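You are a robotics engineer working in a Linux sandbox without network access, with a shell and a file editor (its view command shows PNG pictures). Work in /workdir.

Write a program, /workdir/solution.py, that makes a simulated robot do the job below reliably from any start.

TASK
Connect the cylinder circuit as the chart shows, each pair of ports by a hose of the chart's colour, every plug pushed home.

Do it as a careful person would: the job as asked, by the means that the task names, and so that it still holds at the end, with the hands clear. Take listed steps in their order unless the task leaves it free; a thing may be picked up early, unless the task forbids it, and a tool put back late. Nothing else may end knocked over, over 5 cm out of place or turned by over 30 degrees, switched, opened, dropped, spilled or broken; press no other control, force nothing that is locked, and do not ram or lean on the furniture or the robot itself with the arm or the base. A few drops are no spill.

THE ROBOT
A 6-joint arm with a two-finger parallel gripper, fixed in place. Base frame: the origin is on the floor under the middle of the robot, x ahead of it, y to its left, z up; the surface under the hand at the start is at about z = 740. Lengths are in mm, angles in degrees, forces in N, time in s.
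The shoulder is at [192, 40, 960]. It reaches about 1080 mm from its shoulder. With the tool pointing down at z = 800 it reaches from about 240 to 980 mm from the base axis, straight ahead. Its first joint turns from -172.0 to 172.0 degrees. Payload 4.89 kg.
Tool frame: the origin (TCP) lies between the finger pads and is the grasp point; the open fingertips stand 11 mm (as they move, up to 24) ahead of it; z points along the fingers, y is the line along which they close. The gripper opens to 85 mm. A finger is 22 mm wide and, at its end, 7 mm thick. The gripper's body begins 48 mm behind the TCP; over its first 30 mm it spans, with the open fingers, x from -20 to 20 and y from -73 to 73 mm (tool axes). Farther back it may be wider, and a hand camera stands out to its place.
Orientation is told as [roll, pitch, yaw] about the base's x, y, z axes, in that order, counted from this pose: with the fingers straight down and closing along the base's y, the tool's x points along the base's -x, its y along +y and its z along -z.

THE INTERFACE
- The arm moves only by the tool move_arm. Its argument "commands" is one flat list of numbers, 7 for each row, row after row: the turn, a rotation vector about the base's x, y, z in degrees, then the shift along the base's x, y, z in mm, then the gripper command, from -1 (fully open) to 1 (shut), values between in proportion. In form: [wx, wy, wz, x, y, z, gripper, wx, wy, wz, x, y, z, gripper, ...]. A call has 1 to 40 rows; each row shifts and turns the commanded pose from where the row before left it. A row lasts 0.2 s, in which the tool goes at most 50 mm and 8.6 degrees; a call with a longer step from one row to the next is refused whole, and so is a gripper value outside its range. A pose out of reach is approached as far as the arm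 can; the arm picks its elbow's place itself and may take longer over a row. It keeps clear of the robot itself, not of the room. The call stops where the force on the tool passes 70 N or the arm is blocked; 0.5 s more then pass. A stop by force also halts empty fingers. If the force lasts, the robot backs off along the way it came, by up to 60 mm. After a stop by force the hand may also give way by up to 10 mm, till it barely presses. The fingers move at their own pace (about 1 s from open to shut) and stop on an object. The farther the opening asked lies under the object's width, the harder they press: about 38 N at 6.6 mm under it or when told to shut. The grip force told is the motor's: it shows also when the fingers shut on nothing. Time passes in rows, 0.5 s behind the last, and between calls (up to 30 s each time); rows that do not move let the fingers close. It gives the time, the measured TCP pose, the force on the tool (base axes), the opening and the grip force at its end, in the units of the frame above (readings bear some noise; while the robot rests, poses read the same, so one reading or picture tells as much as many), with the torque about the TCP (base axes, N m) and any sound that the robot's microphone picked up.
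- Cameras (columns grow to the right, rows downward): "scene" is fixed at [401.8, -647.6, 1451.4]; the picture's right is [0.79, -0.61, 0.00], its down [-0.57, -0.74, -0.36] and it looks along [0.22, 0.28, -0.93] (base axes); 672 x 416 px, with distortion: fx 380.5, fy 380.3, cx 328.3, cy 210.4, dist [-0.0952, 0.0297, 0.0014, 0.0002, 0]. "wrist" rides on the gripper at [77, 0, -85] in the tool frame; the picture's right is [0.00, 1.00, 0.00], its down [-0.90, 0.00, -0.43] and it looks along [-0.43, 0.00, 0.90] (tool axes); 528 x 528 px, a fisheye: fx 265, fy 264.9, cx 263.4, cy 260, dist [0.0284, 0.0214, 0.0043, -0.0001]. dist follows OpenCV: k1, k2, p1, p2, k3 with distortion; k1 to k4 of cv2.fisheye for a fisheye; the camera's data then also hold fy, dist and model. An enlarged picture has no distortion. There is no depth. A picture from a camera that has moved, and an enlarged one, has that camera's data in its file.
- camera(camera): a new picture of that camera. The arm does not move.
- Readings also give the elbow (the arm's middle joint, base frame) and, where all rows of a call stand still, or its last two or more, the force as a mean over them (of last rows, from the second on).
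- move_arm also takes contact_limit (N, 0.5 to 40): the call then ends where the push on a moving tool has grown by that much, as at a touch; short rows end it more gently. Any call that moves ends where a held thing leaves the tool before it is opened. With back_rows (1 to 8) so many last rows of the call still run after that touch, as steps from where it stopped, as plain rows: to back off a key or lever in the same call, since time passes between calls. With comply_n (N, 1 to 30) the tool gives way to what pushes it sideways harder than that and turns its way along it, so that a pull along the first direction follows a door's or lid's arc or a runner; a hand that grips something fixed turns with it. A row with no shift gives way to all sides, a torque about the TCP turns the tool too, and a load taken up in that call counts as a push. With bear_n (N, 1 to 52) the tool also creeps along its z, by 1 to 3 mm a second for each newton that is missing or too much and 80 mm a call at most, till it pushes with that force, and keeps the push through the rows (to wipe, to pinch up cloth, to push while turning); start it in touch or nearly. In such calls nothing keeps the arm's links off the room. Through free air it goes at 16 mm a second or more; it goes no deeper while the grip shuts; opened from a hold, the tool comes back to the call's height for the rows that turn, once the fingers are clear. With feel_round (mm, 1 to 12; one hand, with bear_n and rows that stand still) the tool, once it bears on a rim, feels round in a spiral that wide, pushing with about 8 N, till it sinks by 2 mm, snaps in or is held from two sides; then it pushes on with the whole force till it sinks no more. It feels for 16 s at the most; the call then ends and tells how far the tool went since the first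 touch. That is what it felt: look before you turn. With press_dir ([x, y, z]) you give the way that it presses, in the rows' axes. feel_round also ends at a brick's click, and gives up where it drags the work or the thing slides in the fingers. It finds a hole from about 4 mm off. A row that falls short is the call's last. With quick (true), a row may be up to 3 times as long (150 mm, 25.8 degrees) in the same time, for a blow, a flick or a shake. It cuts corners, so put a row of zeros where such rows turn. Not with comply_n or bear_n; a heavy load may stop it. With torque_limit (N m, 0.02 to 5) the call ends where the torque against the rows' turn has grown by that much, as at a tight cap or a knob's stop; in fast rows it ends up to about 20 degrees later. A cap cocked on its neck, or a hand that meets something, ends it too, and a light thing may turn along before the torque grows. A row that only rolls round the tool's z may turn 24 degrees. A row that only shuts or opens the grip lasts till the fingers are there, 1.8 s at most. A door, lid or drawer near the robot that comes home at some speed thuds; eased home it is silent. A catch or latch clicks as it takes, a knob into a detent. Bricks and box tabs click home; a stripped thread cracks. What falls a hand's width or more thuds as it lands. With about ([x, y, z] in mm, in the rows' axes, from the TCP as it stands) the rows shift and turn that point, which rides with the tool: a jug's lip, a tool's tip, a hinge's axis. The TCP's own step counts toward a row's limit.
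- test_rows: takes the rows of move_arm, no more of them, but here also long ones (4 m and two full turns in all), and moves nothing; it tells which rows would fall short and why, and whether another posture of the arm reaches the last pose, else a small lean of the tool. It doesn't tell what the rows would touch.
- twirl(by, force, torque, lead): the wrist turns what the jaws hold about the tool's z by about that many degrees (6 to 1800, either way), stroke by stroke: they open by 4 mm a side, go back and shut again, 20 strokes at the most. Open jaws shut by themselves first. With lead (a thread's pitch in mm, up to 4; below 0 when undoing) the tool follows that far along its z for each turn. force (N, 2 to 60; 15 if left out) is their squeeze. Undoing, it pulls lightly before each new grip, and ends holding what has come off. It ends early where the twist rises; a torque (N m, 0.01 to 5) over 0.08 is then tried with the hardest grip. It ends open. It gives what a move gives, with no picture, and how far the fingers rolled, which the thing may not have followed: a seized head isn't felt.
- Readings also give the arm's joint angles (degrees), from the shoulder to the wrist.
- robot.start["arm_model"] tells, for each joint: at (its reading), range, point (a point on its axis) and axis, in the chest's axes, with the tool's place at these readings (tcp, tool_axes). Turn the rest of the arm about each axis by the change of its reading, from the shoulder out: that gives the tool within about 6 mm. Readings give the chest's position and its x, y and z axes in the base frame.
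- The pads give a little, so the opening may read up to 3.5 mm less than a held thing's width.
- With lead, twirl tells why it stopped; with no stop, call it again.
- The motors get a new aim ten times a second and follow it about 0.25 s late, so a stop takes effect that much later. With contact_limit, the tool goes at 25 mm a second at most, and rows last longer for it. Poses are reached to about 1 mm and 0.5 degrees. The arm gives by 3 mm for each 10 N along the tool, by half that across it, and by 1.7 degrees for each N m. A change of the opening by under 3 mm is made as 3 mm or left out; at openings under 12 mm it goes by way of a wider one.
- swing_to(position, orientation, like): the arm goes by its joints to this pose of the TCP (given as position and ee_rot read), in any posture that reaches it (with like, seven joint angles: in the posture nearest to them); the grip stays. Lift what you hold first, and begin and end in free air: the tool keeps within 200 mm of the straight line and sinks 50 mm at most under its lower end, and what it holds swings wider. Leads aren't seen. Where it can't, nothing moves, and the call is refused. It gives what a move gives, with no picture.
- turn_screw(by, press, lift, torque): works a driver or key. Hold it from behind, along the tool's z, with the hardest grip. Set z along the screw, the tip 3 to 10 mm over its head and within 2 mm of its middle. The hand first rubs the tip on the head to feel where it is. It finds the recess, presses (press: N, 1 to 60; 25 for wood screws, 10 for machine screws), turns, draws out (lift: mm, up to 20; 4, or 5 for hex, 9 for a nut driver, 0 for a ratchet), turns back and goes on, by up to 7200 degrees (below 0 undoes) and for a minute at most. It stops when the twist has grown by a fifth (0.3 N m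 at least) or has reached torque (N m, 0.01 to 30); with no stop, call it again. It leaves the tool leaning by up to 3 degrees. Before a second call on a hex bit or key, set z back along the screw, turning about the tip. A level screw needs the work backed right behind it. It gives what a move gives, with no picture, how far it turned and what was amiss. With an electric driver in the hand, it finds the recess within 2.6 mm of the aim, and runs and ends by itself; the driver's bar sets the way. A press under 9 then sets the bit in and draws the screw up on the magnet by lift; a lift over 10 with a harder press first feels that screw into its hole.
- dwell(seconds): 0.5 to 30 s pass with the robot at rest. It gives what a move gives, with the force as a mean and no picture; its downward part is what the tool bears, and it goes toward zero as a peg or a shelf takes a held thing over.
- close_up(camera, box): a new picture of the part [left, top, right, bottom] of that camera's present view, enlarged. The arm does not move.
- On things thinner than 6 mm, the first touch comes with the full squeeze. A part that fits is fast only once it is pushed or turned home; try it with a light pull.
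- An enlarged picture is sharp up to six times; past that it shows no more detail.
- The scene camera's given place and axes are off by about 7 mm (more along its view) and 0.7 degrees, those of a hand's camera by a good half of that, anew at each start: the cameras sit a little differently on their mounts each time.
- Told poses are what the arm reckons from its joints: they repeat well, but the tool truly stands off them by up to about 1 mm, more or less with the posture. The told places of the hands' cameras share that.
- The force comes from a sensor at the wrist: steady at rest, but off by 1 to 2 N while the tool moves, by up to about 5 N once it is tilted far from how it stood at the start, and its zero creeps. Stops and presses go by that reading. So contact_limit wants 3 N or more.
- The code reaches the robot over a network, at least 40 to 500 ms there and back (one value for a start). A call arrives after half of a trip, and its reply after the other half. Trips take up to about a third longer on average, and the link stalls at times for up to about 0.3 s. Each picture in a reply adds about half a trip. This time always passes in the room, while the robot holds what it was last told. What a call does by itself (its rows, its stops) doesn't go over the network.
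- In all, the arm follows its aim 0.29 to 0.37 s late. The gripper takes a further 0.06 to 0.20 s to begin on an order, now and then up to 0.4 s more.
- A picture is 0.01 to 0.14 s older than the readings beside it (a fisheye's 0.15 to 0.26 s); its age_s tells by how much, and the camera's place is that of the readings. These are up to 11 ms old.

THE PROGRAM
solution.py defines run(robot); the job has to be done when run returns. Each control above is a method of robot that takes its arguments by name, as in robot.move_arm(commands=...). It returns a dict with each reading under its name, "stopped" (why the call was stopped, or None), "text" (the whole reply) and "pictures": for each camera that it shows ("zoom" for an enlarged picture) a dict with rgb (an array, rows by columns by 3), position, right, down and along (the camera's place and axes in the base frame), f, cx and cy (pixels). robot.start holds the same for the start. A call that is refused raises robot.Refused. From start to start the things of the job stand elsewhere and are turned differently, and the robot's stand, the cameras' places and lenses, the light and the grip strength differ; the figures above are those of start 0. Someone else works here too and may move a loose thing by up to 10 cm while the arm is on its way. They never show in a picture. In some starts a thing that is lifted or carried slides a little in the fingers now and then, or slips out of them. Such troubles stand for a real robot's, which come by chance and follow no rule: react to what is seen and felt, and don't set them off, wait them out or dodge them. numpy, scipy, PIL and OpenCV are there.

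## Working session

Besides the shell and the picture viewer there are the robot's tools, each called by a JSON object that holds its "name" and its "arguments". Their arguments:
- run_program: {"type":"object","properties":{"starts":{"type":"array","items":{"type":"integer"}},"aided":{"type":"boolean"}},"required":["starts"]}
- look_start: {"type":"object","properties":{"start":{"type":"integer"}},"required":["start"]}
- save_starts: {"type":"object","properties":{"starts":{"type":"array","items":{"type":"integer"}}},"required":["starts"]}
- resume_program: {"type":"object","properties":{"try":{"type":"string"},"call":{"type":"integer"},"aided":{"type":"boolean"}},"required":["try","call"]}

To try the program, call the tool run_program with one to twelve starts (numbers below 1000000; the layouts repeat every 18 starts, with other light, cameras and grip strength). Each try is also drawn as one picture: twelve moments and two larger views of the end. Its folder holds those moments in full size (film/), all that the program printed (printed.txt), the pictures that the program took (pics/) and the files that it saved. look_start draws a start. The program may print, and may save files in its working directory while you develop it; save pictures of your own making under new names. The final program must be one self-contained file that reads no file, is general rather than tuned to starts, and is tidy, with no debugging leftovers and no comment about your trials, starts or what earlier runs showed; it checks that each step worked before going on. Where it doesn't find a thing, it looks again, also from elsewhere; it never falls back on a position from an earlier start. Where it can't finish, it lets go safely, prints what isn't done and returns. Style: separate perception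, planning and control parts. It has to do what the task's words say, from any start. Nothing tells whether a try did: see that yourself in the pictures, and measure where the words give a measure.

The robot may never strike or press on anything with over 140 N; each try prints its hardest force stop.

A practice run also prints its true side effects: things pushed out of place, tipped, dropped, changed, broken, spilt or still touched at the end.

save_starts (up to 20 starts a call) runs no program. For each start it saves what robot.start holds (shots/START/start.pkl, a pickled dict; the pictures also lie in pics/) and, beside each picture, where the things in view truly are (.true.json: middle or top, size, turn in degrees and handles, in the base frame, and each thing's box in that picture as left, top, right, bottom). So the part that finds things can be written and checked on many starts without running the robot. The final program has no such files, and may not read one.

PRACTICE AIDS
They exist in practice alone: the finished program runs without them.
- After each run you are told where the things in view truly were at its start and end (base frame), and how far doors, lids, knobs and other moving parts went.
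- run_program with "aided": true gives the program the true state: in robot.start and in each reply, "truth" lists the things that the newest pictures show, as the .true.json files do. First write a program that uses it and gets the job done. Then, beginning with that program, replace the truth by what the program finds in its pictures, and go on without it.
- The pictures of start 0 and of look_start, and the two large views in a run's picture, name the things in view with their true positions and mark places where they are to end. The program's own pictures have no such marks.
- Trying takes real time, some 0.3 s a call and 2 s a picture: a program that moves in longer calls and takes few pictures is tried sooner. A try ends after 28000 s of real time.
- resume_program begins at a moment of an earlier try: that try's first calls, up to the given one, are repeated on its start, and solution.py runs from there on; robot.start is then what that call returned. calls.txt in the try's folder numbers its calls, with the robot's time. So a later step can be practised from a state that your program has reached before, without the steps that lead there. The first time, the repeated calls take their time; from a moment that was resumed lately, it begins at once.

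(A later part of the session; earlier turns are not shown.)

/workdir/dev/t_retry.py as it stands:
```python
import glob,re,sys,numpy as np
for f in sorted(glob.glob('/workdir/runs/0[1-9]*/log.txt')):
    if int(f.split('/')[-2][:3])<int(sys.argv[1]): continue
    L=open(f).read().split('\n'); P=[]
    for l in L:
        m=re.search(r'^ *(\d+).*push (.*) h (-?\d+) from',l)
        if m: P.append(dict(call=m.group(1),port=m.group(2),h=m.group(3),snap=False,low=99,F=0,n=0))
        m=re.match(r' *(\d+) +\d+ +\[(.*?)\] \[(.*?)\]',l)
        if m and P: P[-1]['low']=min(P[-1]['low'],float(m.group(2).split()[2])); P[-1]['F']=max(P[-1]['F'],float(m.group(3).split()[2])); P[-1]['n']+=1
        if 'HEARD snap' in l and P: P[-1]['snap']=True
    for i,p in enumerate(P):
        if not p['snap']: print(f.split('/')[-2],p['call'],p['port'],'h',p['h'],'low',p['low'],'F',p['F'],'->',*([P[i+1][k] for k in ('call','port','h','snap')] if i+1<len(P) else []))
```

{"name": "run_program", "arguments": {"starts": [72,73,75,77,78,79,81,83,85,87,88,89], "aided": false}}

```text
start 72: the program ran to its end; ended at 1643 s after 640 calls; force stops 0; side effects: none; picture: runs/026_start72/film.png
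truly, at the start (base frame, mm): blue hose middle [753.0, 5.0, 743.0]; blue hose plug middle [657.0, -19.0, 747.0], turned -60.0 degrees; blue hose plug middle [676.0, -58.0, 747.0], turned 116.0 degrees; yellow hose middle [761.0, -62.0, 743.0]; yellow hose plug middle [677.0, -114.0, 747.0], turned -44.0 degrees; yellow hose plug middle [708.0, -146.0, 747.0], turned 134.0 degrees; blue hose middle [879.0, -106.0, 743.0]; blue hose plug middle [786.0, -140.0, 747.0], turned -53.0 degrees; blue hose plug middle [810.0, -177.0, 747.0], turned 122.0 degrees; black hose middle [946.0, -249.0, 743.0]; black hose plug middle [848.0, -264.0, 747.0], turned -67.0 degrees; black hose plug middle [863.0, -305.0, 747.0], turned 110.0 degrees; blue hose middle [210.0, -504.0, 743.0]; blue hose plug middle [265.0, -422.0, 747.0], turned 127.0 degrees; blue hose plug middle [296.0, -454.0, 747.0], turned 133.0 degrees; yellow hose middle [275.0, -587.0, 746.0]
truly, at the end (base frame, mm): blue hose middle [586.0, -186.0, 818.0]; blue hose plug middle [507.0, -229.0, 799.0], turned 69.0 degrees; blue hose plug middle [613.0, -205.0, 799.0], turned 179.0 degrees; yellow hose middle [664.0, -295.0, 841.0]; yellow hose plug middle [600.0, -291.0, 799.0], turned 86.0 degrees; yellow hose plug middle [646.0, -239.0, 799.0], turned 161.0 degrees; blue hose middle [525.0, -264.0, 809.0]; blue hose plug middle [475.0, -262.0, 799.0], turned -128.0 degrees; blue hose plug middle [539.0, -327.0, 799.0], turned 79.0 degrees; black hose middle [680.0, -312.0, 826.0]; black hose plug middle [594.0, -344.0, 799.0], turned 63.0 degrees; black hose plug middle [708.0, -343.0, 799.0], turned 171.0 degrees; blue hose middle [392.0, -370.0, 822.0]; blue hose plug middle [442.0, -295.0, 799.0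], turned -3.0 degrees; blue hose plug middle [418.0, -400.0, 799.0], turned -100.0 degrees; yellow hose middle [501.0, -456.0, 842.0]

start 73: the program ran to its end; ended at 1750 s after 634 calls; force stops 0; side effects: none; picture: runs/026_start73/film.png
truly, at the start (base frame, mm): blue hose middle [736.0, -98.0, 743.0]; blue hose plug middle [660.0, -163.0, 747.0], turned -33.0 degrees; blue hose plug middle [695.0, -189.0, 747.0], turned 142.0 degrees; yellow hose middle [725.0, -212.0, 745.0]; yellow hose plug middle [629.0, -239.0, 747.0], turned -59.0 degrees; yellow hose plug middle [652.0, -276.0, 747.0], turned 121.0 degrees; blue hose middle [772.0, -230.0, 743.0]; blue hose plug middle [738.0, -324.0, 747.0], turned -2.0 degrees; blue hose plug middle [781.0, -329.0, 747.0], turned 172.0 degrees; black hose middle [873.0, -361.0, 743.0]; black hose plug middle [785.0, -408.0, 747.0], turned -47.0 degrees; black hose plug middle [814.0, -441.0, 747.0], turned 130.0 degrees; blue hose middle [215.0, -675.0, 743.0]; blue hose plug middle [277.0, -598.0, 747.0], turned 122.0 degrees; blue hose plug middle [305.0, -633.0, 747.0], turned 128.0 degrees; yellow hose middle [296.0, -727.0, 743.0]
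truly, at the end (base frame, mm): blue hose middle [583.0, -324.0, 818.0]; blue hose plug middle [507.0, -371.0, 799.0], turned 82.0 degrees; blue hose plug middle [613.0, -346.0, 799.0], turned -170.0 degrees; yellow hose middle [651.0, -448.0, 838.0]; yellow hose plug middle [646.0, -380.0, 799.0], turned -168.0 degrees; yellow hose plug middle [599.0, -432.0, 798.0], turned -122.0 degrees; blue hose middle [529.0, -427.0, 806.0]; blue hose plug middle [475.0, -404.0, 799.0], turned 115.0 degrees; blue hose plug middle [540.0, -469.0, 799.0], turned 91.0 degrees; black hose middle [641.0, -494.0, 806.0]; black hose plug middle [708.0, -484.0, 799.0], turned -129.0 degrees; black hose plug middle [593.0, -485.0, 799.0], turned 152.0 degrees; blue hose middle [394.0, -510.0, 820.0]; blue hose plug middle [442.0, -436.0, 799.0], turned 16.0 degrees; blue hose plug middle [417.0, -542.0, 799.0], turned -103.0 degrees; yellow hose middle [519.0, -591.0, 838.0]

start 75: the program ran to its end; ended at 1695 s after 595 calls; force stops 0; side effects: none; picture: runs/026_start75/film.png
truly, at the start (base frame, mm): blue hose middle [677.0, -25.0, 743.0]; blue hose plug middle [599.0, -87.0, 747.0], turned -35.0 degrees; blue hose plug middle [634.0, -115.0, 747.0], turned 141.0 degrees; yellow hose middle [745.0, -94.0, 743.0]; yellow hose plug middle [664.0, -151.0, 747.0], turned -41.0 degrees; yellow hose plug middle [696.0, -180.0, 747.0], turned 137.0 degrees; blue hose middle [785.0, -148.0, 743.0]; blue hose plug middle [714.0, -217.0, 747.0], turned -30.0 degrees; blue hose plug middle [750.0, -241.0, 747.0], turned 146.0 degrees; black hose middle [837.0, -218.0, 743.0]; black hose plug middle [777.0, -298.0, 747.0], turned -22.0 degrees; black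 hose plug middle [817.0, -316.0, 747.0], turned 154.0 degrees; blue hose middle [216.0, -517.0, 743.0]; blue hose plug middle [284.0, -445.0, 747.0], turned 117.0 degrees; blue hose plug middle [309.0, -482.0, 747.0], turned 123.0 degrees; yellow hose middle [235.0, -650.0, 745.0]
truly, at the end (base frame, mm): blue hose middle [547.0, -219.0, 818.0]; blue hose plug middle [472.0, -265.0, 799.0], turned 75.0 degrees; blue hose plug middle [577.0, -240.0, 799.0], turned -171.0 degrees; yellow hose middle [627.0, -328.0, 851.0]; yellow hose plug middle [564.0, -326.0, 799.0], turned 97.0 degrees; yellow hose plug middle [611.0, -274.0, 799.0], turned 171.0 degrees; blue hose middle [516.0, -327.0, 820.0]; blue hose plug middle [439.0, -298.0, 799.0], turned 33.0 degrees; blue hose plug middle [504.0, -363.0, 799.0], turned 142.0 degrees; black hose middle [614.0, -337.0, 818.0]; black hose plug middle [558.0, -380.0, 799.0], turned -151.0 degrees; black hose plug middle [672.0, -378.0, 799.0], turned 57.0 degrees; blue hose middle [364.0, -405.0, 817.0]; blue hose plug middle [407.0, -330.0, 799.0], turned 47.0 degrees; blue hose plug middle [382.0, -436.0, 799.0], turned -101.0 degrees; yellow hose middle [466.0, -489.0, 851.0]

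start 77: the program ran to its end; ended at 1755 s after 669 calls; force stops 0; side effects: none; picture: runs/026_start77/film.png
truly, at the start (base frame, mm): blue hose middle [699.0, 8.0, 743.0]; blue hose plug middle [622.0, -55.0, 747.0], turned -34.0 degrees; blue hose plug middle [657.0, -82.0, 747.0], turned 141.0 degrees; yellow hose middle [758.0, -76.0, 743.0]; yellow hose plug middle [671.0, -124.0, 747.0], turned -47.0 degrees; yellow hose plug middle [700.0, -156.0, 747.0], turned 131.0 degrees; blue hose middle [837.0, -76.0, 743.0]; blue hose plug middle [765.0, -145.0, 747.0], turned -30.0 degrees; blue hose plug middle [802.0, -169.0, 747.0], turned 146.0 degrees; black hose middle [959.0, -209.0, 743.0]; black hose plug middle [868.0, -249.0, 747.0], turned -52.0 degrees; black hose plug middle [894.0, -284.0, 747.0], turned 125.0 degrees; blue hose middle [184.0, -512.0, 743.0]; blue hose plug middle [263.0, -452.0, 747.0], turned 108.0 degrees; blue hose plug middle [281.0, -493.0, 747.0], turned 114.0 degrees; yellow hose middle [259.0, -570.0, 743.0]
truly, at the end (base frame, mm): blue hose middle [479.0, -328.0, 848.0]; blue hose plug middle [540.0, -327.0, 799.0], turned -12.0 degrees; blue hose plug middle [474.0, -262.0, 799.0], turned -130.0 degrees; yellow hose middle [602.0, -226.0, 811.0]; yellow hose plug middle [599.0, -290.0, 799.0], turned 101.0 degrees; yellow hose plug middle [646.0, -239.0, 799.0], turned -90.0 degrees; blue hose middle [565.0, -240.0, 874.0]; blue hose plug middle [612.0, -205.0, 799.0], turned 179.0 degrees; blue hose plug middle [507.0, -230.0, 799.0], turned -84.0 degrees; black hose middle [652.0, -348.0, 805.0]; black hose plug middle [708.0, -343.0, 799.0], turned -171.0 degrees; black hose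 plug middle [593.0, -344.0, 799.0], turned 156.0 degrees; blue hose middle [469.0, -359.0, 850.0]; blue hose plug middle [442.0, -295.0, 799.0], turned -28.0 degrees; blue hose plug middle [417.0, -400.0, 799.0], turned -10.0 degrees; yellow hose middle [442.0, -374.0, 836.0]

start 78: the program ran to its end; ended at 1661 s after 644 calls; force stops 0; side effects: none; picture: runs/026_start78/film.png
truly, at the start (base frame, mm): blue hose middle [658.0, 17.0, 743.0]; blue hose plug middle [598.0, -62.0, 747.0], turned 150.0 degrees; blue hose plug middle [638.0, -80.0, 747.0], turned 155.0 degrees; yellow hose middle [782.0, -44.0, 743.0]; yellow hose plug middle [695.0, -92.0, 747.0], turned -47.0 degrees; yellow hose plug middle [725.0, -125.0, 747.0], turned 131.0 degrees; blue hose middle [799.0, -128.0, 743.0]; blue hose plug middle [715.0, -181.0, 747.0], turned -41.0 degrees; blue hose plug middle [746.0, -212.0, 747.0], turned 134.0 degrees; black hose middle [919.0, -174.0, 743.0]; black hose plug middle [823.0, -201.0, 747.0], turned -60.0 degrees; black hose plug middle [844.0, -239.0, 747.0], turned 117.0 degrees; blue hose middle [251.0, -481.0, 743.0]; blue hose plug middle [273.0, -384.0, 747.0], turned 149.0 degrees; blue hose plug middle [313.0, -403.0, 747.0], turned 154.0 degrees; yellow hose middle [332.0, -578.0, 745.0]
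truly, at the end (base frame, mm): blue hose middle [571.0, -239.0, 877.0]; blue hose plug middle [507.0, -230.0, 799.0], turned 91.0 degrees; blue hose plug middle [612.0, -205.0, 799.0], turned 161.0 degrees; yellow hose middle [593.0, -232.0, 821.0]; yellow hose plug middle [599.0, -291.0, 799.0], turned -170.0 degrees; yellow hose plug middle [646.0, -239.0, 799.0], turned 76.0 degrees; blue hose middle [557.0, -286.0, 806.0]; blue hose plug middle [474.0, -262.0, 799.0], turned 120.0 degrees; blue hose plug middle [539.0, -327.0, 799.0], turned 151.0 degrees; black hose middle [671.0, -310.0, 812.0]; black hose plug middle [593.0, -344.0, 799.0], turned 74.0 degrees; black hose plug middle [708.0, -343.0, 799.0], turned -143.0 degrees; blue hose middle [389.0, -370.0, 830.0]; blue hose plug middle [442.0, -295.0, 799.0], turned -4.0 degrees; blue hose plug middle [417.0, -401.0, 799.0], turned -91.0 degrees; yellow hose middle [505.0, -451.0, 854.0]

start 79: the program ran to its end; ended at 2120 s after 726 calls; force stops 0; side effects: none; picture: runs/026_start79/film.png
truly, at the start (base frame, mm): blue hose middle [736.0, -8.0, 743.0]; blue hose plug middle [642.0, -40.0, 747.0], turned -55.0 degrees; blue hose plug middle [665.0, -77.0, 747.0], turned 121.0 degrees; yellow hose middle [785.0, -80.0, 743.0]; yellow hose plug middle [691.0, -111.0, 747.0], turned -58.0 degrees; yellow hose plug middle [714.0, -149.0, 747.0], turned 120.0 degrees; blue hose middle [843.0, -108.0, 743.0]; blue hose plug middle [760.0, -163.0, 747.0], turned -40.0 degrees; blue hose plug middle [791.0, -194.0, 747.0], turned 135.0 degrees; black hose middle [915.0, -193.0, 743.0]; black hose plug middle [861.0, -277.0, 747.0], turned -18.0 degrees; black hose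 plug middle [903.0, -292.0, 747.0], turned 159.0 degrees; blue hose middle [261.0, -519.0, 747.0]; blue hose plug middle [276.0, -422.0, 747.0], turned -33.0 degrees; blue hose plug middle [317.0, -437.0, 747.0], turned -19.0 degrees; yellow hose middle [238.0, -491.0, 743.0]
truly, at the end (base frame, mm): blue hose middle [574.0, -257.0, 858.0]; blue hose plug middle [508.0, -230.0, 799.0], turned 79.0 degrees; blue hose plug middle [613.0, -205.0, 799.0], turned 139.0 degrees; yellow hose middle [578.0, -266.0, 850.0]; yellow hose plug middle [646.0, -239.0, 799.0], turned -173.0 degrees; yellow hose plug middle [599.0, -291.0, 799.0], turned -113.0 degrees; blue hose middle [476.0, -327.0, 851.0]; blue hose plug middle [475.0, -262.0, 799.0], turned 19.0 degrees; blue hose plug middle [540.0, -327.0, 799.0], turned 94.0 degrees; black hose middle [657.0, -358.0, 878.0]; black hose plug middle [594.0, -344.0, 799.0], turned 44.0 degrees; black hose plug middle [708.0, -343.0, 799.0], turned 170.0 degrees; blue hose middle [467.0, -360.0, 860.0]; blue hose plug middle [417.0, -400.0, 799.0], turned 136.0 degrees; blue hose plug middle [443.0, -295.0, 799.0], turned -126.0 degrees; yellow hose middle [516.0, -410.0, 814.0]

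start 81: the program ran to its end; ended at 2113 s after 690 calls; force stops 0; side effects: none; picture: runs/026_start81/film.png
truly, at the start (base frame, mm): blue hose middle [684.0, 66.0, 745.0]; blue hose plug middle [602.0, 9.0, 747.0], turned 137.0 degrees; blue hose plug middle [632.0, -16.0, 747.0], turned 142.0 degrees; yellow hose middle [690.0, -15.0, 743.0]; yellow hose plug middle [634.0, -93.0, 747.0], turned 159.0 degrees; yellow hose plug middle [673.0, -115.0, 747.0], turned 156.0 degrees; blue hose middle [825.0, -96.0, 743.0]; blue hose plug middle [729.0, -124.0, 747.0], turned -57.0 degrees; blue hose plug middle [751.0, -162.0, 747.0], turned 118.0 degrees; black hose middle [933.0, -202.0, 743.0]; black hose plug middle [835.0, -218.0, 747.0], turned -66.0 degrees; black hose plug middle [852.0, -259.0, 747.0], turned 111.0 degrees; blue hose middle [202.0, -456.0, 743.0]; blue hose plug middle [241.0, -365.0, 747.0], turned 138.0 degrees; blue hose plug middle [277.0, -391.0, 747.0], turned 143.0 degrees; yellow hose middle [266.0, -542.0, 743.0]
truly, at the end (base frame, mm): blue hose middle [547.0, -150.0, 816.0]; blue hose plug middle [472.0, -195.0, 799.0], turned 63.0 degrees; blue hose plug middle [577.0, -170.0, 799.0], turned -170.0 degrees; yellow hose middle [630.0, -253.0, 851.0]; yellow hose plug middle [564.0, -255.0, 799.0], turned 59.0 degrees; yellow hose plug middle [611.0, -204.0, 799.0], turned -163.0 degrees; blue hose middle [499.0, -266.0, 807.0]; blue hose plug middle [439.0, -227.0, 799.0], turned -131.0 degrees; blue hose plug middle [504.0, -292.0, 799.0], turned -172.0 degrees; black hose middle [636.0, -294.0, 804.0]; black hose plug middle [558.0, -309.0, 798.0], turned 23.0 degrees; black hose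 plug middle [673.0, -308.0, 799.0], turned -144.0 degrees; blue hose middle [434.0, -326.0, 853.0]; blue hose plug middle [407.0, -260.0, 799.0], turned 66.0 degrees; blue hose plug middle [382.0, -365.0, 799.0], turned -21.0 degrees; yellow hose middle [447.0, -330.0, 843.0]

start 83: the program ran to its end; ended at 1890 s after 681 calls; force stops 0; side effects: none; picture: runs/026_start83/film.png
truly, at the start (base frame, mm): blue hose middle [698.0, -118.0, 743.0]; blue hose plug middle [621.0, -181.0, 747.0], turned -34.0 degrees; blue hose plug middle [656.0, -208.0, 747.0], turned 142.0 degrees; yellow hose middle [832.0, -124.0, 743.0]; yellow hose plug middle [756.0, -186.0, 747.0], turned -37.0 degrees; yellow hose plug middle [791.0, -213.0, 747.0], turned 141.0 degrees; blue hose middle [827.0, -224.0, 743.0]; blue hose plug middle [756.0, -292.0, 747.0], turned -30.0 degrees; blue hose plug middle [792.0, -317.0, 747.0], turned 146.0 degrees; black hose middle [908.0, -318.0, 743.0]; black hose plug middle [814.0, -350.0, 747.0], turned -56.0 degrees; black hose plug middle [837.0, -387.0, 747.0], turned 120.0 degrees; blue hose middle [208.0, -621.0, 743.0]; blue hose plug middle [261.0, -538.0, 747.0], turned 128.0 degrees; blue hose plug middle [292.0, -570.0, 747.0], turned 134.0 degrees; yellow hose middle [336.0, -709.0, 743.0]
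truly, at the end (base frame, mm): blue hose middle [618.0, -290.0, 817.0]; blue hose plug middle [542.0, -336.0, 799.0], turned 74.0 degrees; blue hose plug middle [648.0, -311.0, 799.0], turned -171.0 degrees; yellow hose middle [685.0, -413.0, 841.0]; yellow hose plug middle [682.0, -345.0, 799.0], turned 157.0 degrees; yellow hose plug middle [634.0, -397.0, 799.0], turned -87.0 degrees; blue hose middle [527.0, -452.0, 832.0]; blue hose plug middle [575.0, -433.0, 799.0], turned 89.0 degrees; blue hose plug middle [510.0, -368.0, 799.0], turned 145.0 degrees; black hose middle [667.0, -450.0, 815.0]; black hose plug middle [743.0, -450.0, 799.0], turned -131.0 degrees; black hose plug middle [629.0, -450.0, 799.0], turned 148.0 degrees; blue hose middle [428.0, -474.0, 819.0]; blue hose plug middle [477.0, -401.0, 799.0], turned 6.0 degrees; blue hose plug middle [453.0, -506.0, 799.0], turned -101.0 degrees; yellow hose middle [552.0, -557.0, 841.0]

start 85: the program ran to its end; ended at 1840 s after 669 calls; force stops 0; side effects: none; picture: runs/026_start85/film.png
truly, at the start (base frame, mm): blue hose middle [788.0, -162.0, 743.0]; blue hose plug middle [693.0, -193.0, 747.0], turned -56.0 degrees; blue hose plug middle [716.0, -230.0, 747.0], turned 120.0 degrees; yellow hose middle [812.0, -256.0, 743.0]; yellow hose plug middle [720.0, -291.0, 747.0], turned -55.0 degrees; yellow hose plug middle [744.0, -328.0, 747.0], turned 123.0 degrees; blue hose middle [879.0, -325.0, 743.0]; blue hose plug middle [784.0, -354.0, 747.0], turned -57.0 degrees; blue hose plug middle [806.0, -392.0, 747.0], turned 119.0 degrees; black hose middle [970.0, -323.0, 743.0]; black hose plug middle [883.0, -371.0, 747.0], turned -48.0 degrees; blue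 hose middle [279.0, -696.0, 743.0]; blue hose plug middle [338.0, -617.0, 747.0], turned 124.0 degrees; blue hose plug middle [367.0, -650.0, 747.0], turned 130.0 degrees; yellow hose middle [298.0, -773.0, 746.0]; yellow hose plug middle [361.0, -705.0, 748.0], turned -61.0 degrees
truly, at the end (base frame, mm): blue hose middle [621.0, -362.0, 819.0]; blue hose plug middle [543.0, -407.0, 799.0], turned 78.0 degrees; blue hose plug middle [648.0, -382.0, 799.0], turned -179.0 degrees; yellow hose middle [700.0, -471.0, 845.0]; yellow hose plug middle [635.0, -468.0, 799.0], turned 85.0 degrees; yellow hose plug middle [682.0, -416.0, 799.0], turned 169.0 degrees; blue hose middle [564.0, -453.0, 811.0]; blue hose plug middle [510.0, -439.0, 799.0], turned -119.0 degrees; blue hose plug middle [575.0, -505.0, 799.0], turned 128.0 degrees; black hose middle [685.0, -479.0, 817.0]; black hose plug middle [629.0, -521.0, 799.0], turned -139.0 degrees; black hose plug middle [743.0, -520.0, 799.0], turned 79.0 degrees; blue hose middle [428.0, -546.0, 826.0]; blue hose plug middle [477.0, -472.0, 799.0], turned 17.0 degrees; blue hose plug middle [453.0, -577.0, 799.0], turned -95.0 degrees; yellow hose middle [547.0, -619.0, 825.0]

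start 87: the program ran to its end; ended at 1619 s after 595 calls; force stops 0; side effects: none; picture: runs/026_start87/film.png
truly, at the start (base frame, mm): blue hose middle [779.0, 18.0, 743.0]; blue hose plug middle [697.0, -40.0, 747.0], turned -38.0 degrees; blue hose plug middle [730.0, -69.0, 747.0], turned 137.0 degrees; yellow hose middle [843.0, -102.0, 744.0]; yellow hose plug middle [747.0, -127.0, 747.0], turned -63.0 degrees; yellow hose plug middle [767.0, -166.0, 747.0], turned -63.0 degrees; blue hose middle [924.0, -78.0, 743.0]; blue hose plug middle [851.0, -146.0, 747.0], turned 147.0 degrees; blue hose plug middle [888.0, -171.0, 747.0], turned 145.0 degrees; black hose middle [964.0, -157.0, 743.0]; black hose plug middle [898.0, -231.0, 747.0], turned -27.0 degrees; black hose plug middle [936.0, -252.0, 747.0], turned 150.0 degrees; blue hose middle [312.0, -507.0, 743.0]; blue hose plug middle [357.0, -418.0, 747.0], turned 137.0 degrees; blue hose plug middle [391.0, -447.0, 747.0], turned 140.0 degrees; yellow hose middle [367.0, -553.0, 743.0]
truly, at the end (base frame, mm): blue hose middle [585.0, -298.0, 884.0]; blue hose plug middle [610.0, -327.0, 799.0], turned 53.0 degrees; blue hose plug middle [545.0, -262.0, 799.0], turned -136.0 degrees; yellow hose middle [731.0, -301.0, 842.0]; yellow hose plug middle [717.0, -239.0, 799.0], turned 163.0 degrees; yellow hose plug middle [670.0, -290.0, 798.0], turned -161.0 degrees; blue hose middle [667.0, -239.0, 847.0]; blue hose plug middle [683.0, -205.0, 799.0], turned -162.0 degrees; blue hose plug middle [578.0, -230.0, 799.0], turned -162.0 degrees; black hose middle [720.0, -301.0, 817.0]; black hose plug middle [664.0, -344.0, 799.0], turned -151.0 degrees; black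 hose plug middle [779.0, -343.0, 798.0], turned 56.0 degrees; blue hose middle [465.0, -369.0, 821.0]; blue hose plug middle [513.0, -295.0, 799.0], turned 16.0 degrees; blue hose plug middle [488.0, -400.0, 799.0], turned -101.0 degrees; yellow hose middle [580.0, -450.0, 841.0]

start 88: the program ran to its end; ended at 2088 s after 775 calls; force stops 0; side effects: none; picture: runs/026_start88/film.png
truly, at the start (base frame, mm): blue hose middle [812.0, -79.0, 743.0]; blue hose plug middle [713.0, -87.0, 747.0], turned 104.0 degrees; blue hose plug middle [726.0, -129.0, 747.0], turned 106.0 degrees; yellow hose middle [870.0, -117.0, 743.0]; yellow hose plug middle [776.0, -146.0, 747.0], turned -59.0 degrees; yellow hose plug middle [798.0, -184.0, 747.0], turned 118.0 degrees; blue hose middle [923.0, -122.0, 745.0]; blue hose plug middle [850.0, -189.0, 747.0], turned -48.0 degrees; blue hose plug middle [884.0, -214.0, 747.0], turned -34.0 degrees; black hose middle [1008.0, -240.0, 743.0]; black hose plug middle [910.0, -255.0, 747.0], turned -66.0 degrees; black hose plug middle [926.0, -296.0, 747.0], turned 110.0 degrees; blue hose middle [356.0, -584.0, 743.0]; blue hose plug middle [366.0, -486.0, 747.0], turned -14.0 degrees; blue hose plug middle [408.0, -500.0, 747.0], turned 161.0 degrees; yellow hose middle [414.0, -599.0, 747.0]
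truly, at the end (base frame, mm): blue hose middle [592.0, -382.0, 839.0]; blue hose plug middle [646.0, -363.0, 799.0], turned 87.0 degrees; blue hose plug middle [581.0, -298.0, 799.0], turned 100.0 degrees; yellow hose middle [761.0, -324.0, 868.0]; yellow hose plug middle [752.0, -274.0, 799.0], turned -159.0 degrees; yellow hose plug middle [706.0, -326.0, 799.0], turned -143.0 degrees; blue hose middle [670.0, -258.0, 882.0]; blue hose plug middle [718.0, -240.0, 799.0], turned -169.0 degrees; blue hose plug middle [613.0, -265.0, 799.0], turned -82.0 degrees; black hose middle [765.0, -397.0, 885.0]; black hose plug middle [814.0, -378.0, 798.0], turned 21.0 degrees; black hose plug middle [699.0, -380.0, 799.0], turned -156.0 degrees; blue hose middle [576.0, -399.0, 855.0]; blue hose plug middle [549.0, -331.0, 799.0], turned 12.0 degrees; blue hose plug middle [523.0, -436.0, 799.0], turned -50.0 degrees; yellow hose middle [613.0, -464.0, 808.0]

start 89: the program ran to its end; ended at 1744 s after 653 calls; force stops 0; side effects: none; picture: runs/026_start89/film.png
truly, at the start (base frame, mm): blue hose middle [756.0, 64.0, 743.0]; blue hose plug middle [679.0, 0.0, 747.0], turned -34.0 degrees; blue hose plug middle [714.0, -27.0, 747.0], turned 142.0 degrees; yellow hose middle [810.0, 19.0, 743.0]; yellow hose plug middle [751.0, -61.0, 747.0], turned -22.0 degrees; yellow hose plug middle [791.0, -78.0, 747.0], turned 156.0 degrees; blue hose middle [902.0, -99.0, 743.0]; blue hose plug middle [806.0, -128.0, 747.0], turned -57.0 degrees; blue hose plug middle [828.0, -166.0, 747.0], turned 119.0 degrees; black hose middle [967.0, -155.0, 743.0]; black hose plug middle [875.0, -194.0, 747.0], turned -52.0 degrees; black hose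 plug middle [901.0, -230.0, 747.0], turned 125.0 degrees; blue hose middle [269.0, -493.0, 743.0]; blue hose plug middle [298.0, -398.0, 747.0], turned 148.0 degrees; blue hose plug middle [336.0, -420.0, 747.0], turned 150.0 degrees; yellow hose middle [299.0, -515.0, 748.0]
truly, at the end (base frame, mm): blue hose middle [606.0, -208.0, 873.0]; blue hose plug middle [542.0, -194.0, 799.0], turned 78.0 degrees; blue hose plug middle [648.0, -170.0, 799.0], turned 160.0 degrees; yellow hose middle [624.0, -224.0, 810.0]; yellow hose plug middle [682.0, -204.0, 799.0], turned -100.0 degrees; yellow hose plug middle [634.0, -255.0, 799.0], turned 154.0 degrees; blue hose middle [562.0, -248.0, 880.0]; blue hose plug middle [575.0, -292.0, 799.0], turned 151.0 degrees; blue hose plug middle [510.0, -227.0, 799.0], turned -90.0 degrees; black hose middle [689.0, -308.0, 805.0]; black hose plug middle [743.0, -308.0, 799.0], turned 179.0 degrees; black hose plug middle [629.0, -309.0, 799.0], turned 157.0 degrees; blue hose middle [500.0, -326.0, 860.0]; blue hose plug middle [477.0, -260.0, 799.0], turned -14.0 degrees; blue hose plug middle [453.0, -365.0, 799.0], turned -50.0 degrees; yellow hose middle [515.0, -328.0, 851.0]
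```

```bash
cd /workdir; ls runs | tail -20; dev/ov $(cd runs; ls -d 026_*) 2>&1 | tail -80
```

```text
021_start64
021_start66
021_start67
021_start68
021_start70
023_start70
024_start70
025_start70
026_start72
026_start73
026_start75
026_start77
026_start78
026_start79
026_start81
026_start83
026_start85
026_start87
026_start88
026_start89
== 026_start72
<v4-A>; 50 put; <v2-B>; <P2-v1>; <green 2-v14>; <red 2-v12>; 395 put; <P1-green 1>; <P3-red 1>; 640 END cpu 142 missing []; 
== 026_start73
<v4-A>; <v2-B>; <P2-v1>; 248 put; <green 2-v14>; <red 2-v12>; <P1-green 1>; <P3-red 1>; 634 END cpu 136 missing []; 
== 026_start75
<v4-A>; <v2-B>; <P2-v1>; <green 2-v14>; <red 2-v12>; <P1-green 1>; <P3-red 1>; 595 END cpu 130 missing []; 
== 026_start77
<v4-A>; <v2-B>; <P2-v1>; <green 2-v14>; 353 RESEAT v14; 360 pop; <red 2-v12>; <P1-green 1>; <P3-red 1>; 669 END cpu 138 missing []; 
== 026_start78
<v4-A>; <v2-B>; 122 TUG; 129 put; <P2-v1>; <green 2-v14>; <red 2-v12>; 383 TUG; 391 put; <P1-green 1>; <P3-red 1>; 644 END cpu 145 missing []; 
== 026_start79
<v4-A>; <v2-B>; <P2-v1>; <green 2-v14>; <red 2-v12>; 371 put; 453 RESEAT v12; 461 pop; 495 put; <P1-green 1>; <P3-red 1>; 643 put; 726 END cpu 158 missing []; 
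== 026_start81
<v4-A>; 50 put; <v2-B>; <P2-v1>; 295 put; <green 2-v14>; 366 put; <red 2-v12>; <P1-green 1>; <P3-red 1>; 690 END cpu 147 missing []; 
== 026_start83
<v4-A>; <v2-B>; <P2-v1>; <green 2-v14>; 319 !in-way; 338 !in-way; 357 !in-way; 360 LAY ANEW; 367 pop; <red 2-v12>; <P1-green 1>; <P3-red 1>; 681 END cpu 151 missing []; 
== 026_start85
<v4-A>; 50 put; <v2-B>; <P2-v1>; <green 2-v14>; <red 2-v12>; 403 put; <P1-green 1>; <P3-red 1>; 669 END cpu 145 missing []; 
== 026_start87
<v4-A>; <v2-B>; <P2-v1>; <green 2-v14>; <red 2-v12>; <P1-green 1>; <P3-red 1>; 595 END cpu 134 missing []; 
== 026_start88
<v4-A>; 50 put; <v2-B>; 175 !no-grip; 187 !no-grip; 198 !no-grip; 199 LAY ANEW; 206 pop; 242 put; <P2-v1>; <green 2-v14>; 428 !bad-gap; 453 put; <red 2-v12>; 525 put; <P1-green 1>; <P3-red 1>; 775 END cpu 174 missing []; 
== 026_start89
<v4-A>; <v2-B>; <P2-v1>; <green 2-v14>; <red 2-v12>; 380 put; 404 put; <P1-green 1>; <P3-red 1>; 653 END cpu 146 missing []; 
```

```bash
cd /workdir; wc -l src/* solution.py; diff -r src dev/src_026 && echo same; cat dev/build.py; cat dev/endview.py
```

```text
   171 src/10_base.py
   153 src/15_world.py
   195 src/20_view.py
   269 src/25_detect.py
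    82 src/27_hand.py
   522 src/30_plan.py
   253 src/40_control.py
   144 src/45_eyes.py
   326 src/50_job.py
  2211 solution.py
  4326 total
same
#!/usr/bin/env python3
# build.py [debug] [extra files]: src/*.py -> solution.py
import glob,sys
text=''.join(open(f).read() for f in sorted(glob.glob('/workdir/src/*.py')))
for a in sys.argv[1:]:
    text+='\n\n'+open('/workdir/dev/debug.py' if a=='debug' else a).read()
compile(text,'solution.py','exec')
open('/workdir/solution.py','w').write(text); print(len(text.splitlines()),'lines')
# endview.py RUN...: the last overview picture of each try, laid flat on the board
exec(open('/workdir/dev/lib.py').read())
ims=[]
for run in sys.argv[1:]:
    r=[x for x in rec(run) if x['tag']=='view' and x['radius']==185][-3]; v=rview(r); T=rterrain(r)
    im=v.flatten(v.rgb,T.board,np.arange(-215,215,.9),np.arange(-150,200,.9),5).transpose(1,0,2)[::-1]
    im=(255*(np.clip(im,0,255)/255)**.75).astype(np.uint8).copy(); cv2.putText(im,run[9:],(5,22),0,.8,(255,0,0),2); ims.append(im)
mont(ims,4,420)
```

```bash
cd /workdir; python3 dev/endview.py $(cd runs; ls -d 026_*); ls runs/026_start72; for r in runs/026_*; do echo == $r; grep -hE "HEIGHT|RESEAT" $r/* 2>/dev/null | cut -c1-150 | head -30; done | head -150
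```

```text
calls.txt
film
film.png
log.txt
pics
printed.txt
rec.pkl
solution.py
== runs/026_start72
 123  290   HEIGHT A 3 -0.25 s0.56 close 
 130  309   HEIGHT valve 4 3 -0.50 s0.56 close 
 203  501   HEIGHT B 3 -0.25 s0.51 close 
 210  520   HEIGHT valve 2 3 -0.25 s0.58 close 
 287  715   HEIGHT P2 3 0.00 s0.60 close 
 293  730   HEIGHT valve 1 3 -0.25 s0.60 close 
 367  931   HEIGHT green 2 3 -0.50 s0.66 close 
 373  949   HEIGHT valve 14 3 -0.25 s0.58 close 
 473 1202   HEIGHT red 2 3 -0.25 s0.62 close 
 479 1220   HEIGHT valve 12 3 -0.25 s0.54 close 
 554 1417   HEIGHT green 1 3 -0.50 s0.62 close 
 560 1432   HEIGHT P1 3 -0.75 s0.57 close 
 634 1630   HEIGHT red 1 3 -0.50 s0.53 close 
 640 1642   HEIGHT P3 3 -0.25 s0.54 close 
PORT_HEIGHT = 48.2            # port mouths over the table
        return self.origin[2] - PORT_HEIGHT
        w = np.full(u.shape, -PORT_HEIGHT, np.float32)
            w = np.maximum(w, np.where(beside, 0, slope) - PORT_HEIGHT)
            a, b = ((corner - start).astype(np.float32) * steps for corner in ((u0, v0, -PORT_HEIGHT), (u1, v1, top)))
    top = Frame(np.array([0, 0, TABLE_GUESS + PORT_HEIGHT - 18]), 0.0)
        board = Board(np.array([0, 0, TABLE_GUESS + PORT_HEIGHT]), heading(red - green))
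    patch = view.flatten(view.rgb, board, np.arange(-300, 300, 4), np.arange(-130, 160, 4), -PORT_HEIGHT)
    light = np.log(view.flatten(view.grey, board, us, vs, -PORT_HEIGHT, outside=np.nan) + 10)
        centres, axes = board.world(np.stack([u, v, 0 * u + BODY_RADIUS + 1.5 - PORT_HEIGHT], 1)), level(bearing)
RESEATS = 5                       # how often a link's plugs may be drawn out for standing proud
                and (len(self.done(link)) < 2 or self.reseats[link] < RESEATS)]
hook(Job,'reseat',before=lambda j,l,p:log('RESEAT',p))
    if r[0]>1 or r[1]<.35 or v[0].scale(p.centre)>2.5: log('  HEIGHT',p.port,len(v),'%.2f s%.2f'%r,'close' if v[0].scale(p.centre)>2.5 else '',tr(p.at
== runs/026_start73
 104  258   HEIGHT A 3 -0.25 s0.56 close 
 111  279   HEIGHT valve 4 3 -0.75 s0.56 close 
 184  479   HEIGHT B 3 -1.00 s0.54 close 
 191  497   HEIGHT valve 2 3 -1.00 s0.53 close 
 300  820   HEIGHT valve 1 3 -0.75 s0.63 close 
 307  840   HEIGHT P2 3 -1.25 s0.55 close 
 382 1043   HEIGHT green 2 3 -1.00 s0.64 close 
 388 1061   HEIGHT valve 14 3 -1.00 s0.60 close 
 462 1266   HEIGHT valve 12 3 -1.25 s0.58 close 
 469 1284   HEIGHT red 2 3 -0.75 s0.66 close 
 545 1496   HEIGHT green 1 3 -1.00 s0.59 close 
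 552 1518   HEIGHT P1 3 -0.75 s0.57 close 
 628 1736   HEIGHT red 1 3 -1.00 s0.60 close 
 634 1750   HEIGHT P3 3 -1.00 s0.54 close 
PORT_HEIGHT = 48.2            # port mouths over the table
        return self.origin[2] - PORT_HEIGHT
        w = np.full(u.shape, -PORT_HEIGHT, np.float32)
            w = np.maximum(w, np.where(beside, 0, slope) - PORT_HEIGHT)
            a, b = ((corner - start).astype(np.float32) * steps for corner in ((u0, v0, -PORT_HEIGHT), (u1, v1, top)))
    top = Frame(np.array([0, 0, TABLE_GUESS + PORT_HEIGHT - 18]), 0.0)
        board = Board(np.array([0, 0, TABLE_GUESS + PORT_HEIGHT]), heading(red - green))
    patch = view.flatten(view.rgb, board, np.arange(-300, 300, 4), np.arange(-130, 160, 4), -PORT_HEIGHT)
    light = np.log(view.flatten(view.grey, board, us, vs, -PORT_HEIGHT, outside=np.nan) + 10)
        centres, axes = board.world(np.stack([u, v, 0 * u + BODY_RADIUS + 1.5 - PORT_HEIGHT], 1)), level(bearing)
RESEATS = 5                       # how often a link's plugs may be drawn out for standing proud
                and (len(self.done(link)) < 2 or self.reseats[link] < RESEATS)]
hook(Job,'reseat',before=lambda j,l,p:log('RESEAT',p))
    if r[0]>1 or r[1]<.35 or v[0].scale(p.centre)>2.5: log('  HEIGHT',p.port,len(v),'%.2f s%.2f'%r,'close' if v[0].scale(p.centre)>2.5 else '',tr(p.at
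== runs/026_start75
 102  258   HEIGHT valve 4 3 -0.50 s0.55 close 
 108  276   HEIGHT A 3 -0.75 s0.51 close 
 183  486   HEIGHT B 3 -1.25 s0.55 close 
 190  504   HEIGHT valve 2 3 -0.75 s0.53 close 
 264  731   HEIGHT valve 1 3 -0.25 s0.64 close 
 271  751   HEIGHT P2 3 -0.25 s0.53 close 
 351  984   HEIGHT green 2 3 -0.50 s0.56 close 
 357 1004   HEIGHT valve 14 3 -1.00 s0.60 close 
 429 1214   HEIGHT red 2 3 -0.50 s0.63 close 
 435 1231   HEIGHT valve 12 3 -1.25 s0.66 close 
 509 1444   HEIGHT green 1 3 -0.75 s0.51 close 
 515 1463   HEIGHT P1 3 -0.75 s0.58 close 
 589 1682   HEIGHT red 1 3 -0.75 s0.55 close 
 595 1695   HEIGHT P3 3 -0.25 s0.54 close 
PORT_HEIGHT = 48.2            # port mouths over the table
        return self.origin[2] - PORT_HEIGHT
        w = np.full(u.shape, -PORT_HEIGHT, np.float32)
            w = np.maximum(w, np.where(beside, 0, slope) - PORT_HEIGHT)
            a, b = ((corner - start).astype(np.float32) * steps for corner in ((u0, v0, -PORT_HEIGHT), (u1, v1, top)))
    top = Frame(np.array([0, 0, TABLE_GUESS + PORT_HEIGHT - 18]), 0.0)
        board = Board(np.array([0, 0, TABLE_GUESS + PORT_HEIGHT]), heading(red - green))
    patch = view.flatten(view.rgb, board, np.arange(-300, 300, 4), np.arange(-130, 160, 4), -PORT_HEIGHT)
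    light = np.log(view.flatten(view.grey, board, us, vs, -PORT_HEIGHT, outside=np.nan) + 10)
        centres, axes = board.world(np.stack([u, v, 0 * u + BODY_RADIUS + 1.5 - PORT_HEIGHT], 1)), level(bearing)
RESEATS = 5                       # how often a link's plugs may be drawn out for standing proud
                and (len(self.done(link)) < 2 or self.reseats[link] < RESEATS)]
hook(Job,'reseat',before=lambda j,l,p:log('RESEAT',p))
    if r[0]>1 or r[1]<.35 or v[0].scale(p.centre)>2.5: log('  HEIGHT',p.port,len(v),'%.2f s%.2f'%r,'close' if v[0].scale(p.centre)>2.5 else '',tr(p.at
== runs/026_start77
 102  241   HEIGHT A 3 0.25 s0.46 close 
 109  261   HEIGHT valve 4 3 0.25 s0.52 close 
 181  449   HEIGHT B 3 0.00 s0.54 close 
 187  466   HEIGHT valve 2 3 -0.25 s0.57 close 
 267  665   HEIGHT P2 3 0.25 s0.60 close 
 273  680   HEIGHT valve 1 3 0.25 s0.61 close 
 347  878   HEIGHT green 2 3 0.00 s0.56 close 
 353  896   HEIGHT valve 14 3 1.50 s0.49 close 
 353  896 RESEAT valve 14
 386  978   HEIGHT valve 14 3 0.00 s0.61 close 
 458 1177   HEIGHT red 2 3 0.00 s0.57 close 
 464 1195   HEIGHT valve 12 3 0.00 s0.62 close 
 543 1413   HEIGHT green 1 3 0.00 s0.48 close 
 549 1427   HEIGHT P1 3 0.75 s0.57 close 
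 619 1632   HEIGHT A 3 0.50 s0.34  
 625 1642   HEIGHT A 3 0.00 s0.44 close 
 625 1642   HEIGHT P2 3 -0.25 s0.35  
 631 1658   HEIGHT P2 3 0.50 s0.58 close 
 631 1658   HEIGHT valve 1 3 -0.50 s0.33  
 637 1674   HEIGHT valve 1 3 0.00 s0.58 close 
 637 1674   HEIGHT valve 14 3 -0.50 s0.34  
 643 1690   HEIGHT valve 14 3 -0.25 s0.60 close 
 643 1690   HEIGHT red 2 3 0.50 s0.35  
 650 1708   HEIGHT red 2 3 0.25 s0.62 close 
 650 1708   HEIGHT valve 12 3 -0.75 s0.34  
 656 1726   HEIGHT valve 12 3 0.00 s0.62 close 
 663 1742   HEIGHT red 1 3 0.50 s0.52 close 
 669 1754   HEIGHT P3 3 0.25 s0.54 close 
PORT_HEIGHT = 48.2            # port mouths over the table
        return self.origin[2] - PORT_HEIGHT
== runs/026_start78
 103  242   HEIGHT A 3 0.25 s0.57 close 
 110  262   HEIGHT valve 4 3 0.00 s0.59 close 
 203  502   HEIGHT B 3 0.00 s0.56 close 
 210  521   HEIGHT valve 2 3 0.00 s0.57 close 
 284  722   HEIGHT valve 1 3 0.00 s0.65 close 
 291  740   HEIGHT P2 3 0.00 s0.61 close 
 364  932   HEIGHT valve 14 3 -0.25 s0.62 close 
 370  946   HEIGHT green 2 3 -0.50 s0.66 close 
 469 1201   HEIGHT red 2 3 -0.25 s0.63 close 
 475 1219   HEIGHT valve 12 3 0.25 s0.70 close 
 551 1420   HEIGHT green 1 3 0.00 s0.63 close 
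 557 1435   HEIGHT P1 3 0.00 s0.63 close 
 638 1649   HEIGHT red 1 3 0.25 s0.54 close 
 644 1661   HEIGHT P3 3 0.00 s0.58 close 
PORT_HEIGHT = 48.2            # port mouths over the table
        return self.origin[2] - PORT_HEIGHT
        w = np.full(u.shape, -PORT_HEIGHT, np.float32)
            w = np.maximum(w, np.where(beside, 0, slope) - PORT_HEIGHT)
            a, b = ((corner - start).astype(np.float32) * steps for corner in ((u0, v0, -PORT_HEIGHT), (u1, v1, top)))
    top = Frame(np.array([0, 0, TABLE_GUESS + PORT_HEIGHT - 18]), 0.0)
        board = Board(np.array([0, 0, TABLE_GUESS + PORT_HEIGHT]), heading(red - green))
    patch = view.flatten(view.rgb, board, np.arange(-300, 300, 4), np.arange(-130, 160, 4), -PORT_HEIGHT)
    light = np.log(view.flatten(view.grey, board, us, vs, -PORT_HEIGHT, outside=np.nan) + 10)
        centres, axes = board.world(np.stack([u, v, 0 * u + BODY_RADIUS + 1.5 - PORT_HEIGHT], 1)), level(bearing)
RESEATS = 5                       # how often a link's plugs may be drawn out for standing proud
                and (len(self.done(link)) < 2 or self.reseats[link] < RESEATS)]
hook(Job,'reseat',before=lambda j,l,p:log('RESEAT',p))
    if r[0]>1 or r[1]<.35 or v[0].scale(p.centre)>2.5: log('  HEIGHT',p.port,len(v),'%.2f s%.2f'%r,'close' if v[0].scale(p.centre)>2.5 else '',tr(p.at
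== runs/026_start79
 105  274   HEIGHT A 3 -0.25 s0.61 close 
 112  295   HEIGHT valve 4 3 0.25 s0.53 close 
```

View /workdir/dev/o.png

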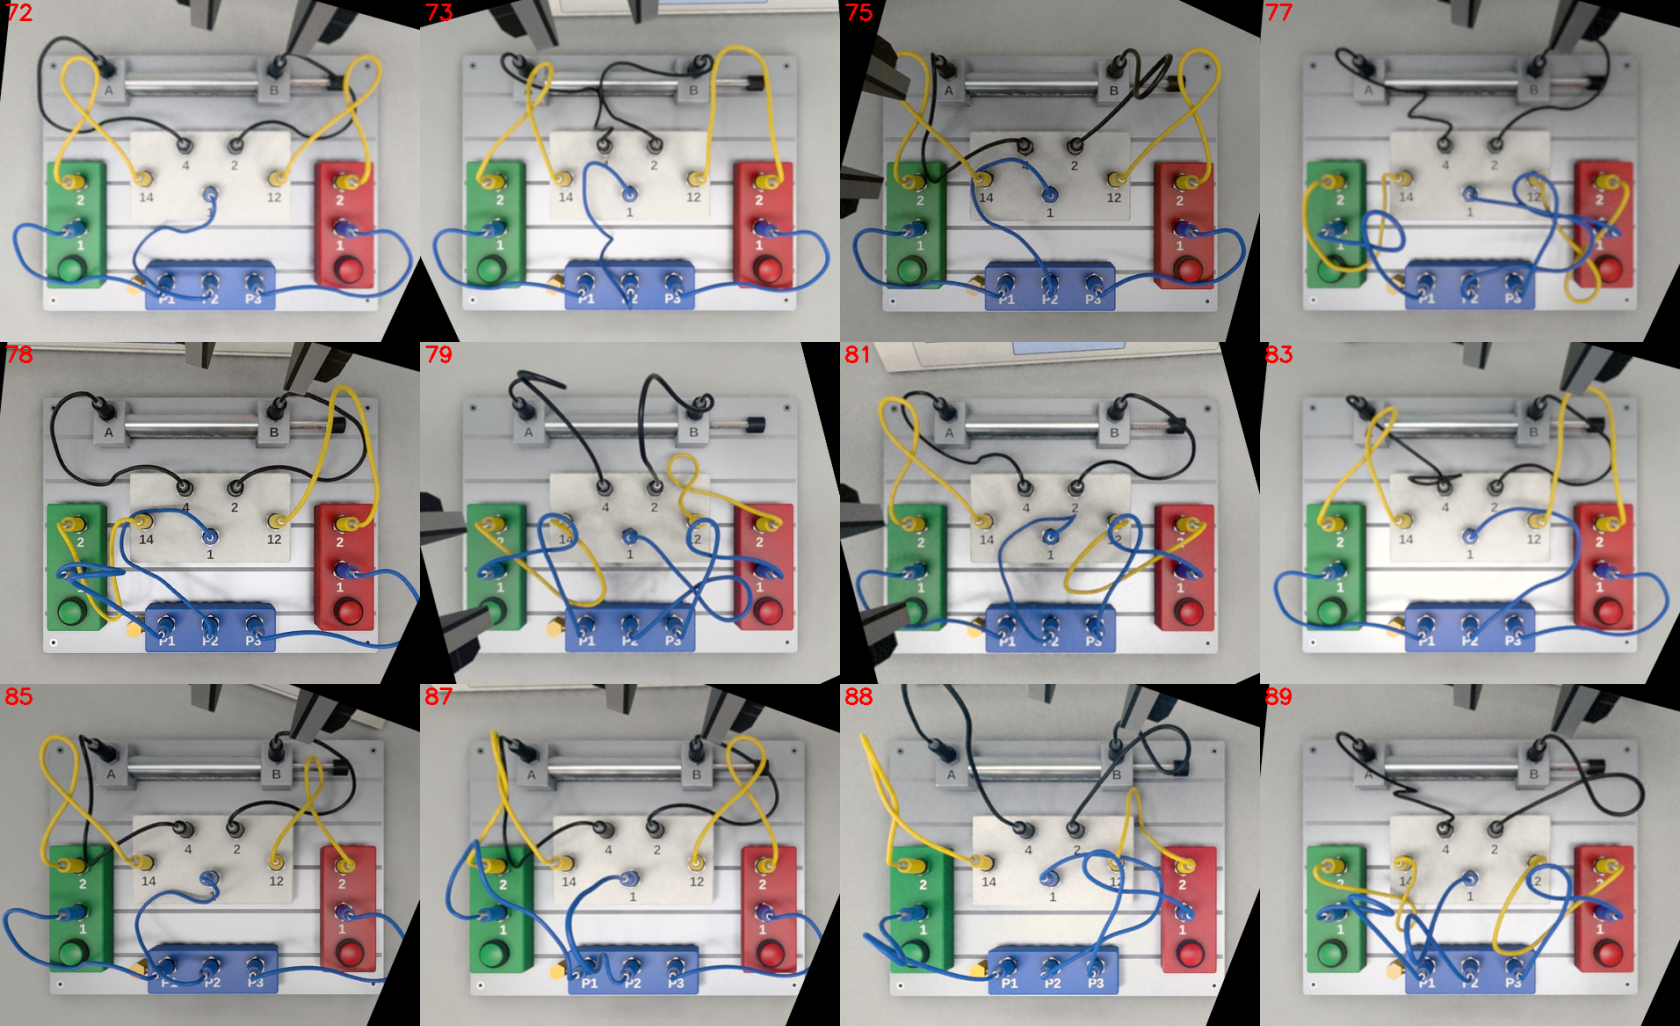

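```bash
cd /workdir; for r in runs/026_*; do echo == $r; grep -hE "HEIGHT" $r/log.txt | awk '{for(i=1;i<=NF;i++) if($i ~ /^s[0-9]/){h=$(i-1)}; if (h>0.7) print}' | cut -c1-150; grep -hE "RESEAT|thud|LAY ANEW|slip|left the" $r/log.txt $r/calls.txt | cut -c1-160| head; done; python3 dev/t_retry.py 26 | tail -40
```

```text
== runs/026_start72
== runs/026_start73
== runs/026_start75
== runs/026_start77
 353  896   HEIGHT valve 14 3 1.50 s0.49 close 
 549 1427   HEIGHT P1 3 0.75 s0.57 close 
 353  896 RESEAT valve 14
== runs/026_start78
== runs/026_start79
 453 1306   HEIGHT valve 12 3 1.50 s0.69 close 
 726 2119   HEIGHT P3 3 0.75 s0.51 close 
 453 1306 RESEAT valve 12
== runs/026_start81
== runs/026_start83
 360 1006 LAY ANEW
== runs/026_start85
== runs/026_start87
== runs/026_start88
 199  481 LAY ANEW
== runs/026_start89
026_start79 465 valve 12 h 64 low -9.4 F 29.7 -> 482 valve 12 24 False
026_start79 482 valve 12 h 24 low -12.9 F 30.7 -> 522 valve 12 24 True
026_start81 267 valve 1 h -105 low -12.7 F 29.0 -> 279 valve 1 -105 False
026_start81 279 valve 1 h -105 low -16.5 F 26.7 -> 319 valve 1 -15 True
026_start85 463 valve 12 h -75 low -1.6 F 8.0 -> 475 valve 12 -95 True
```

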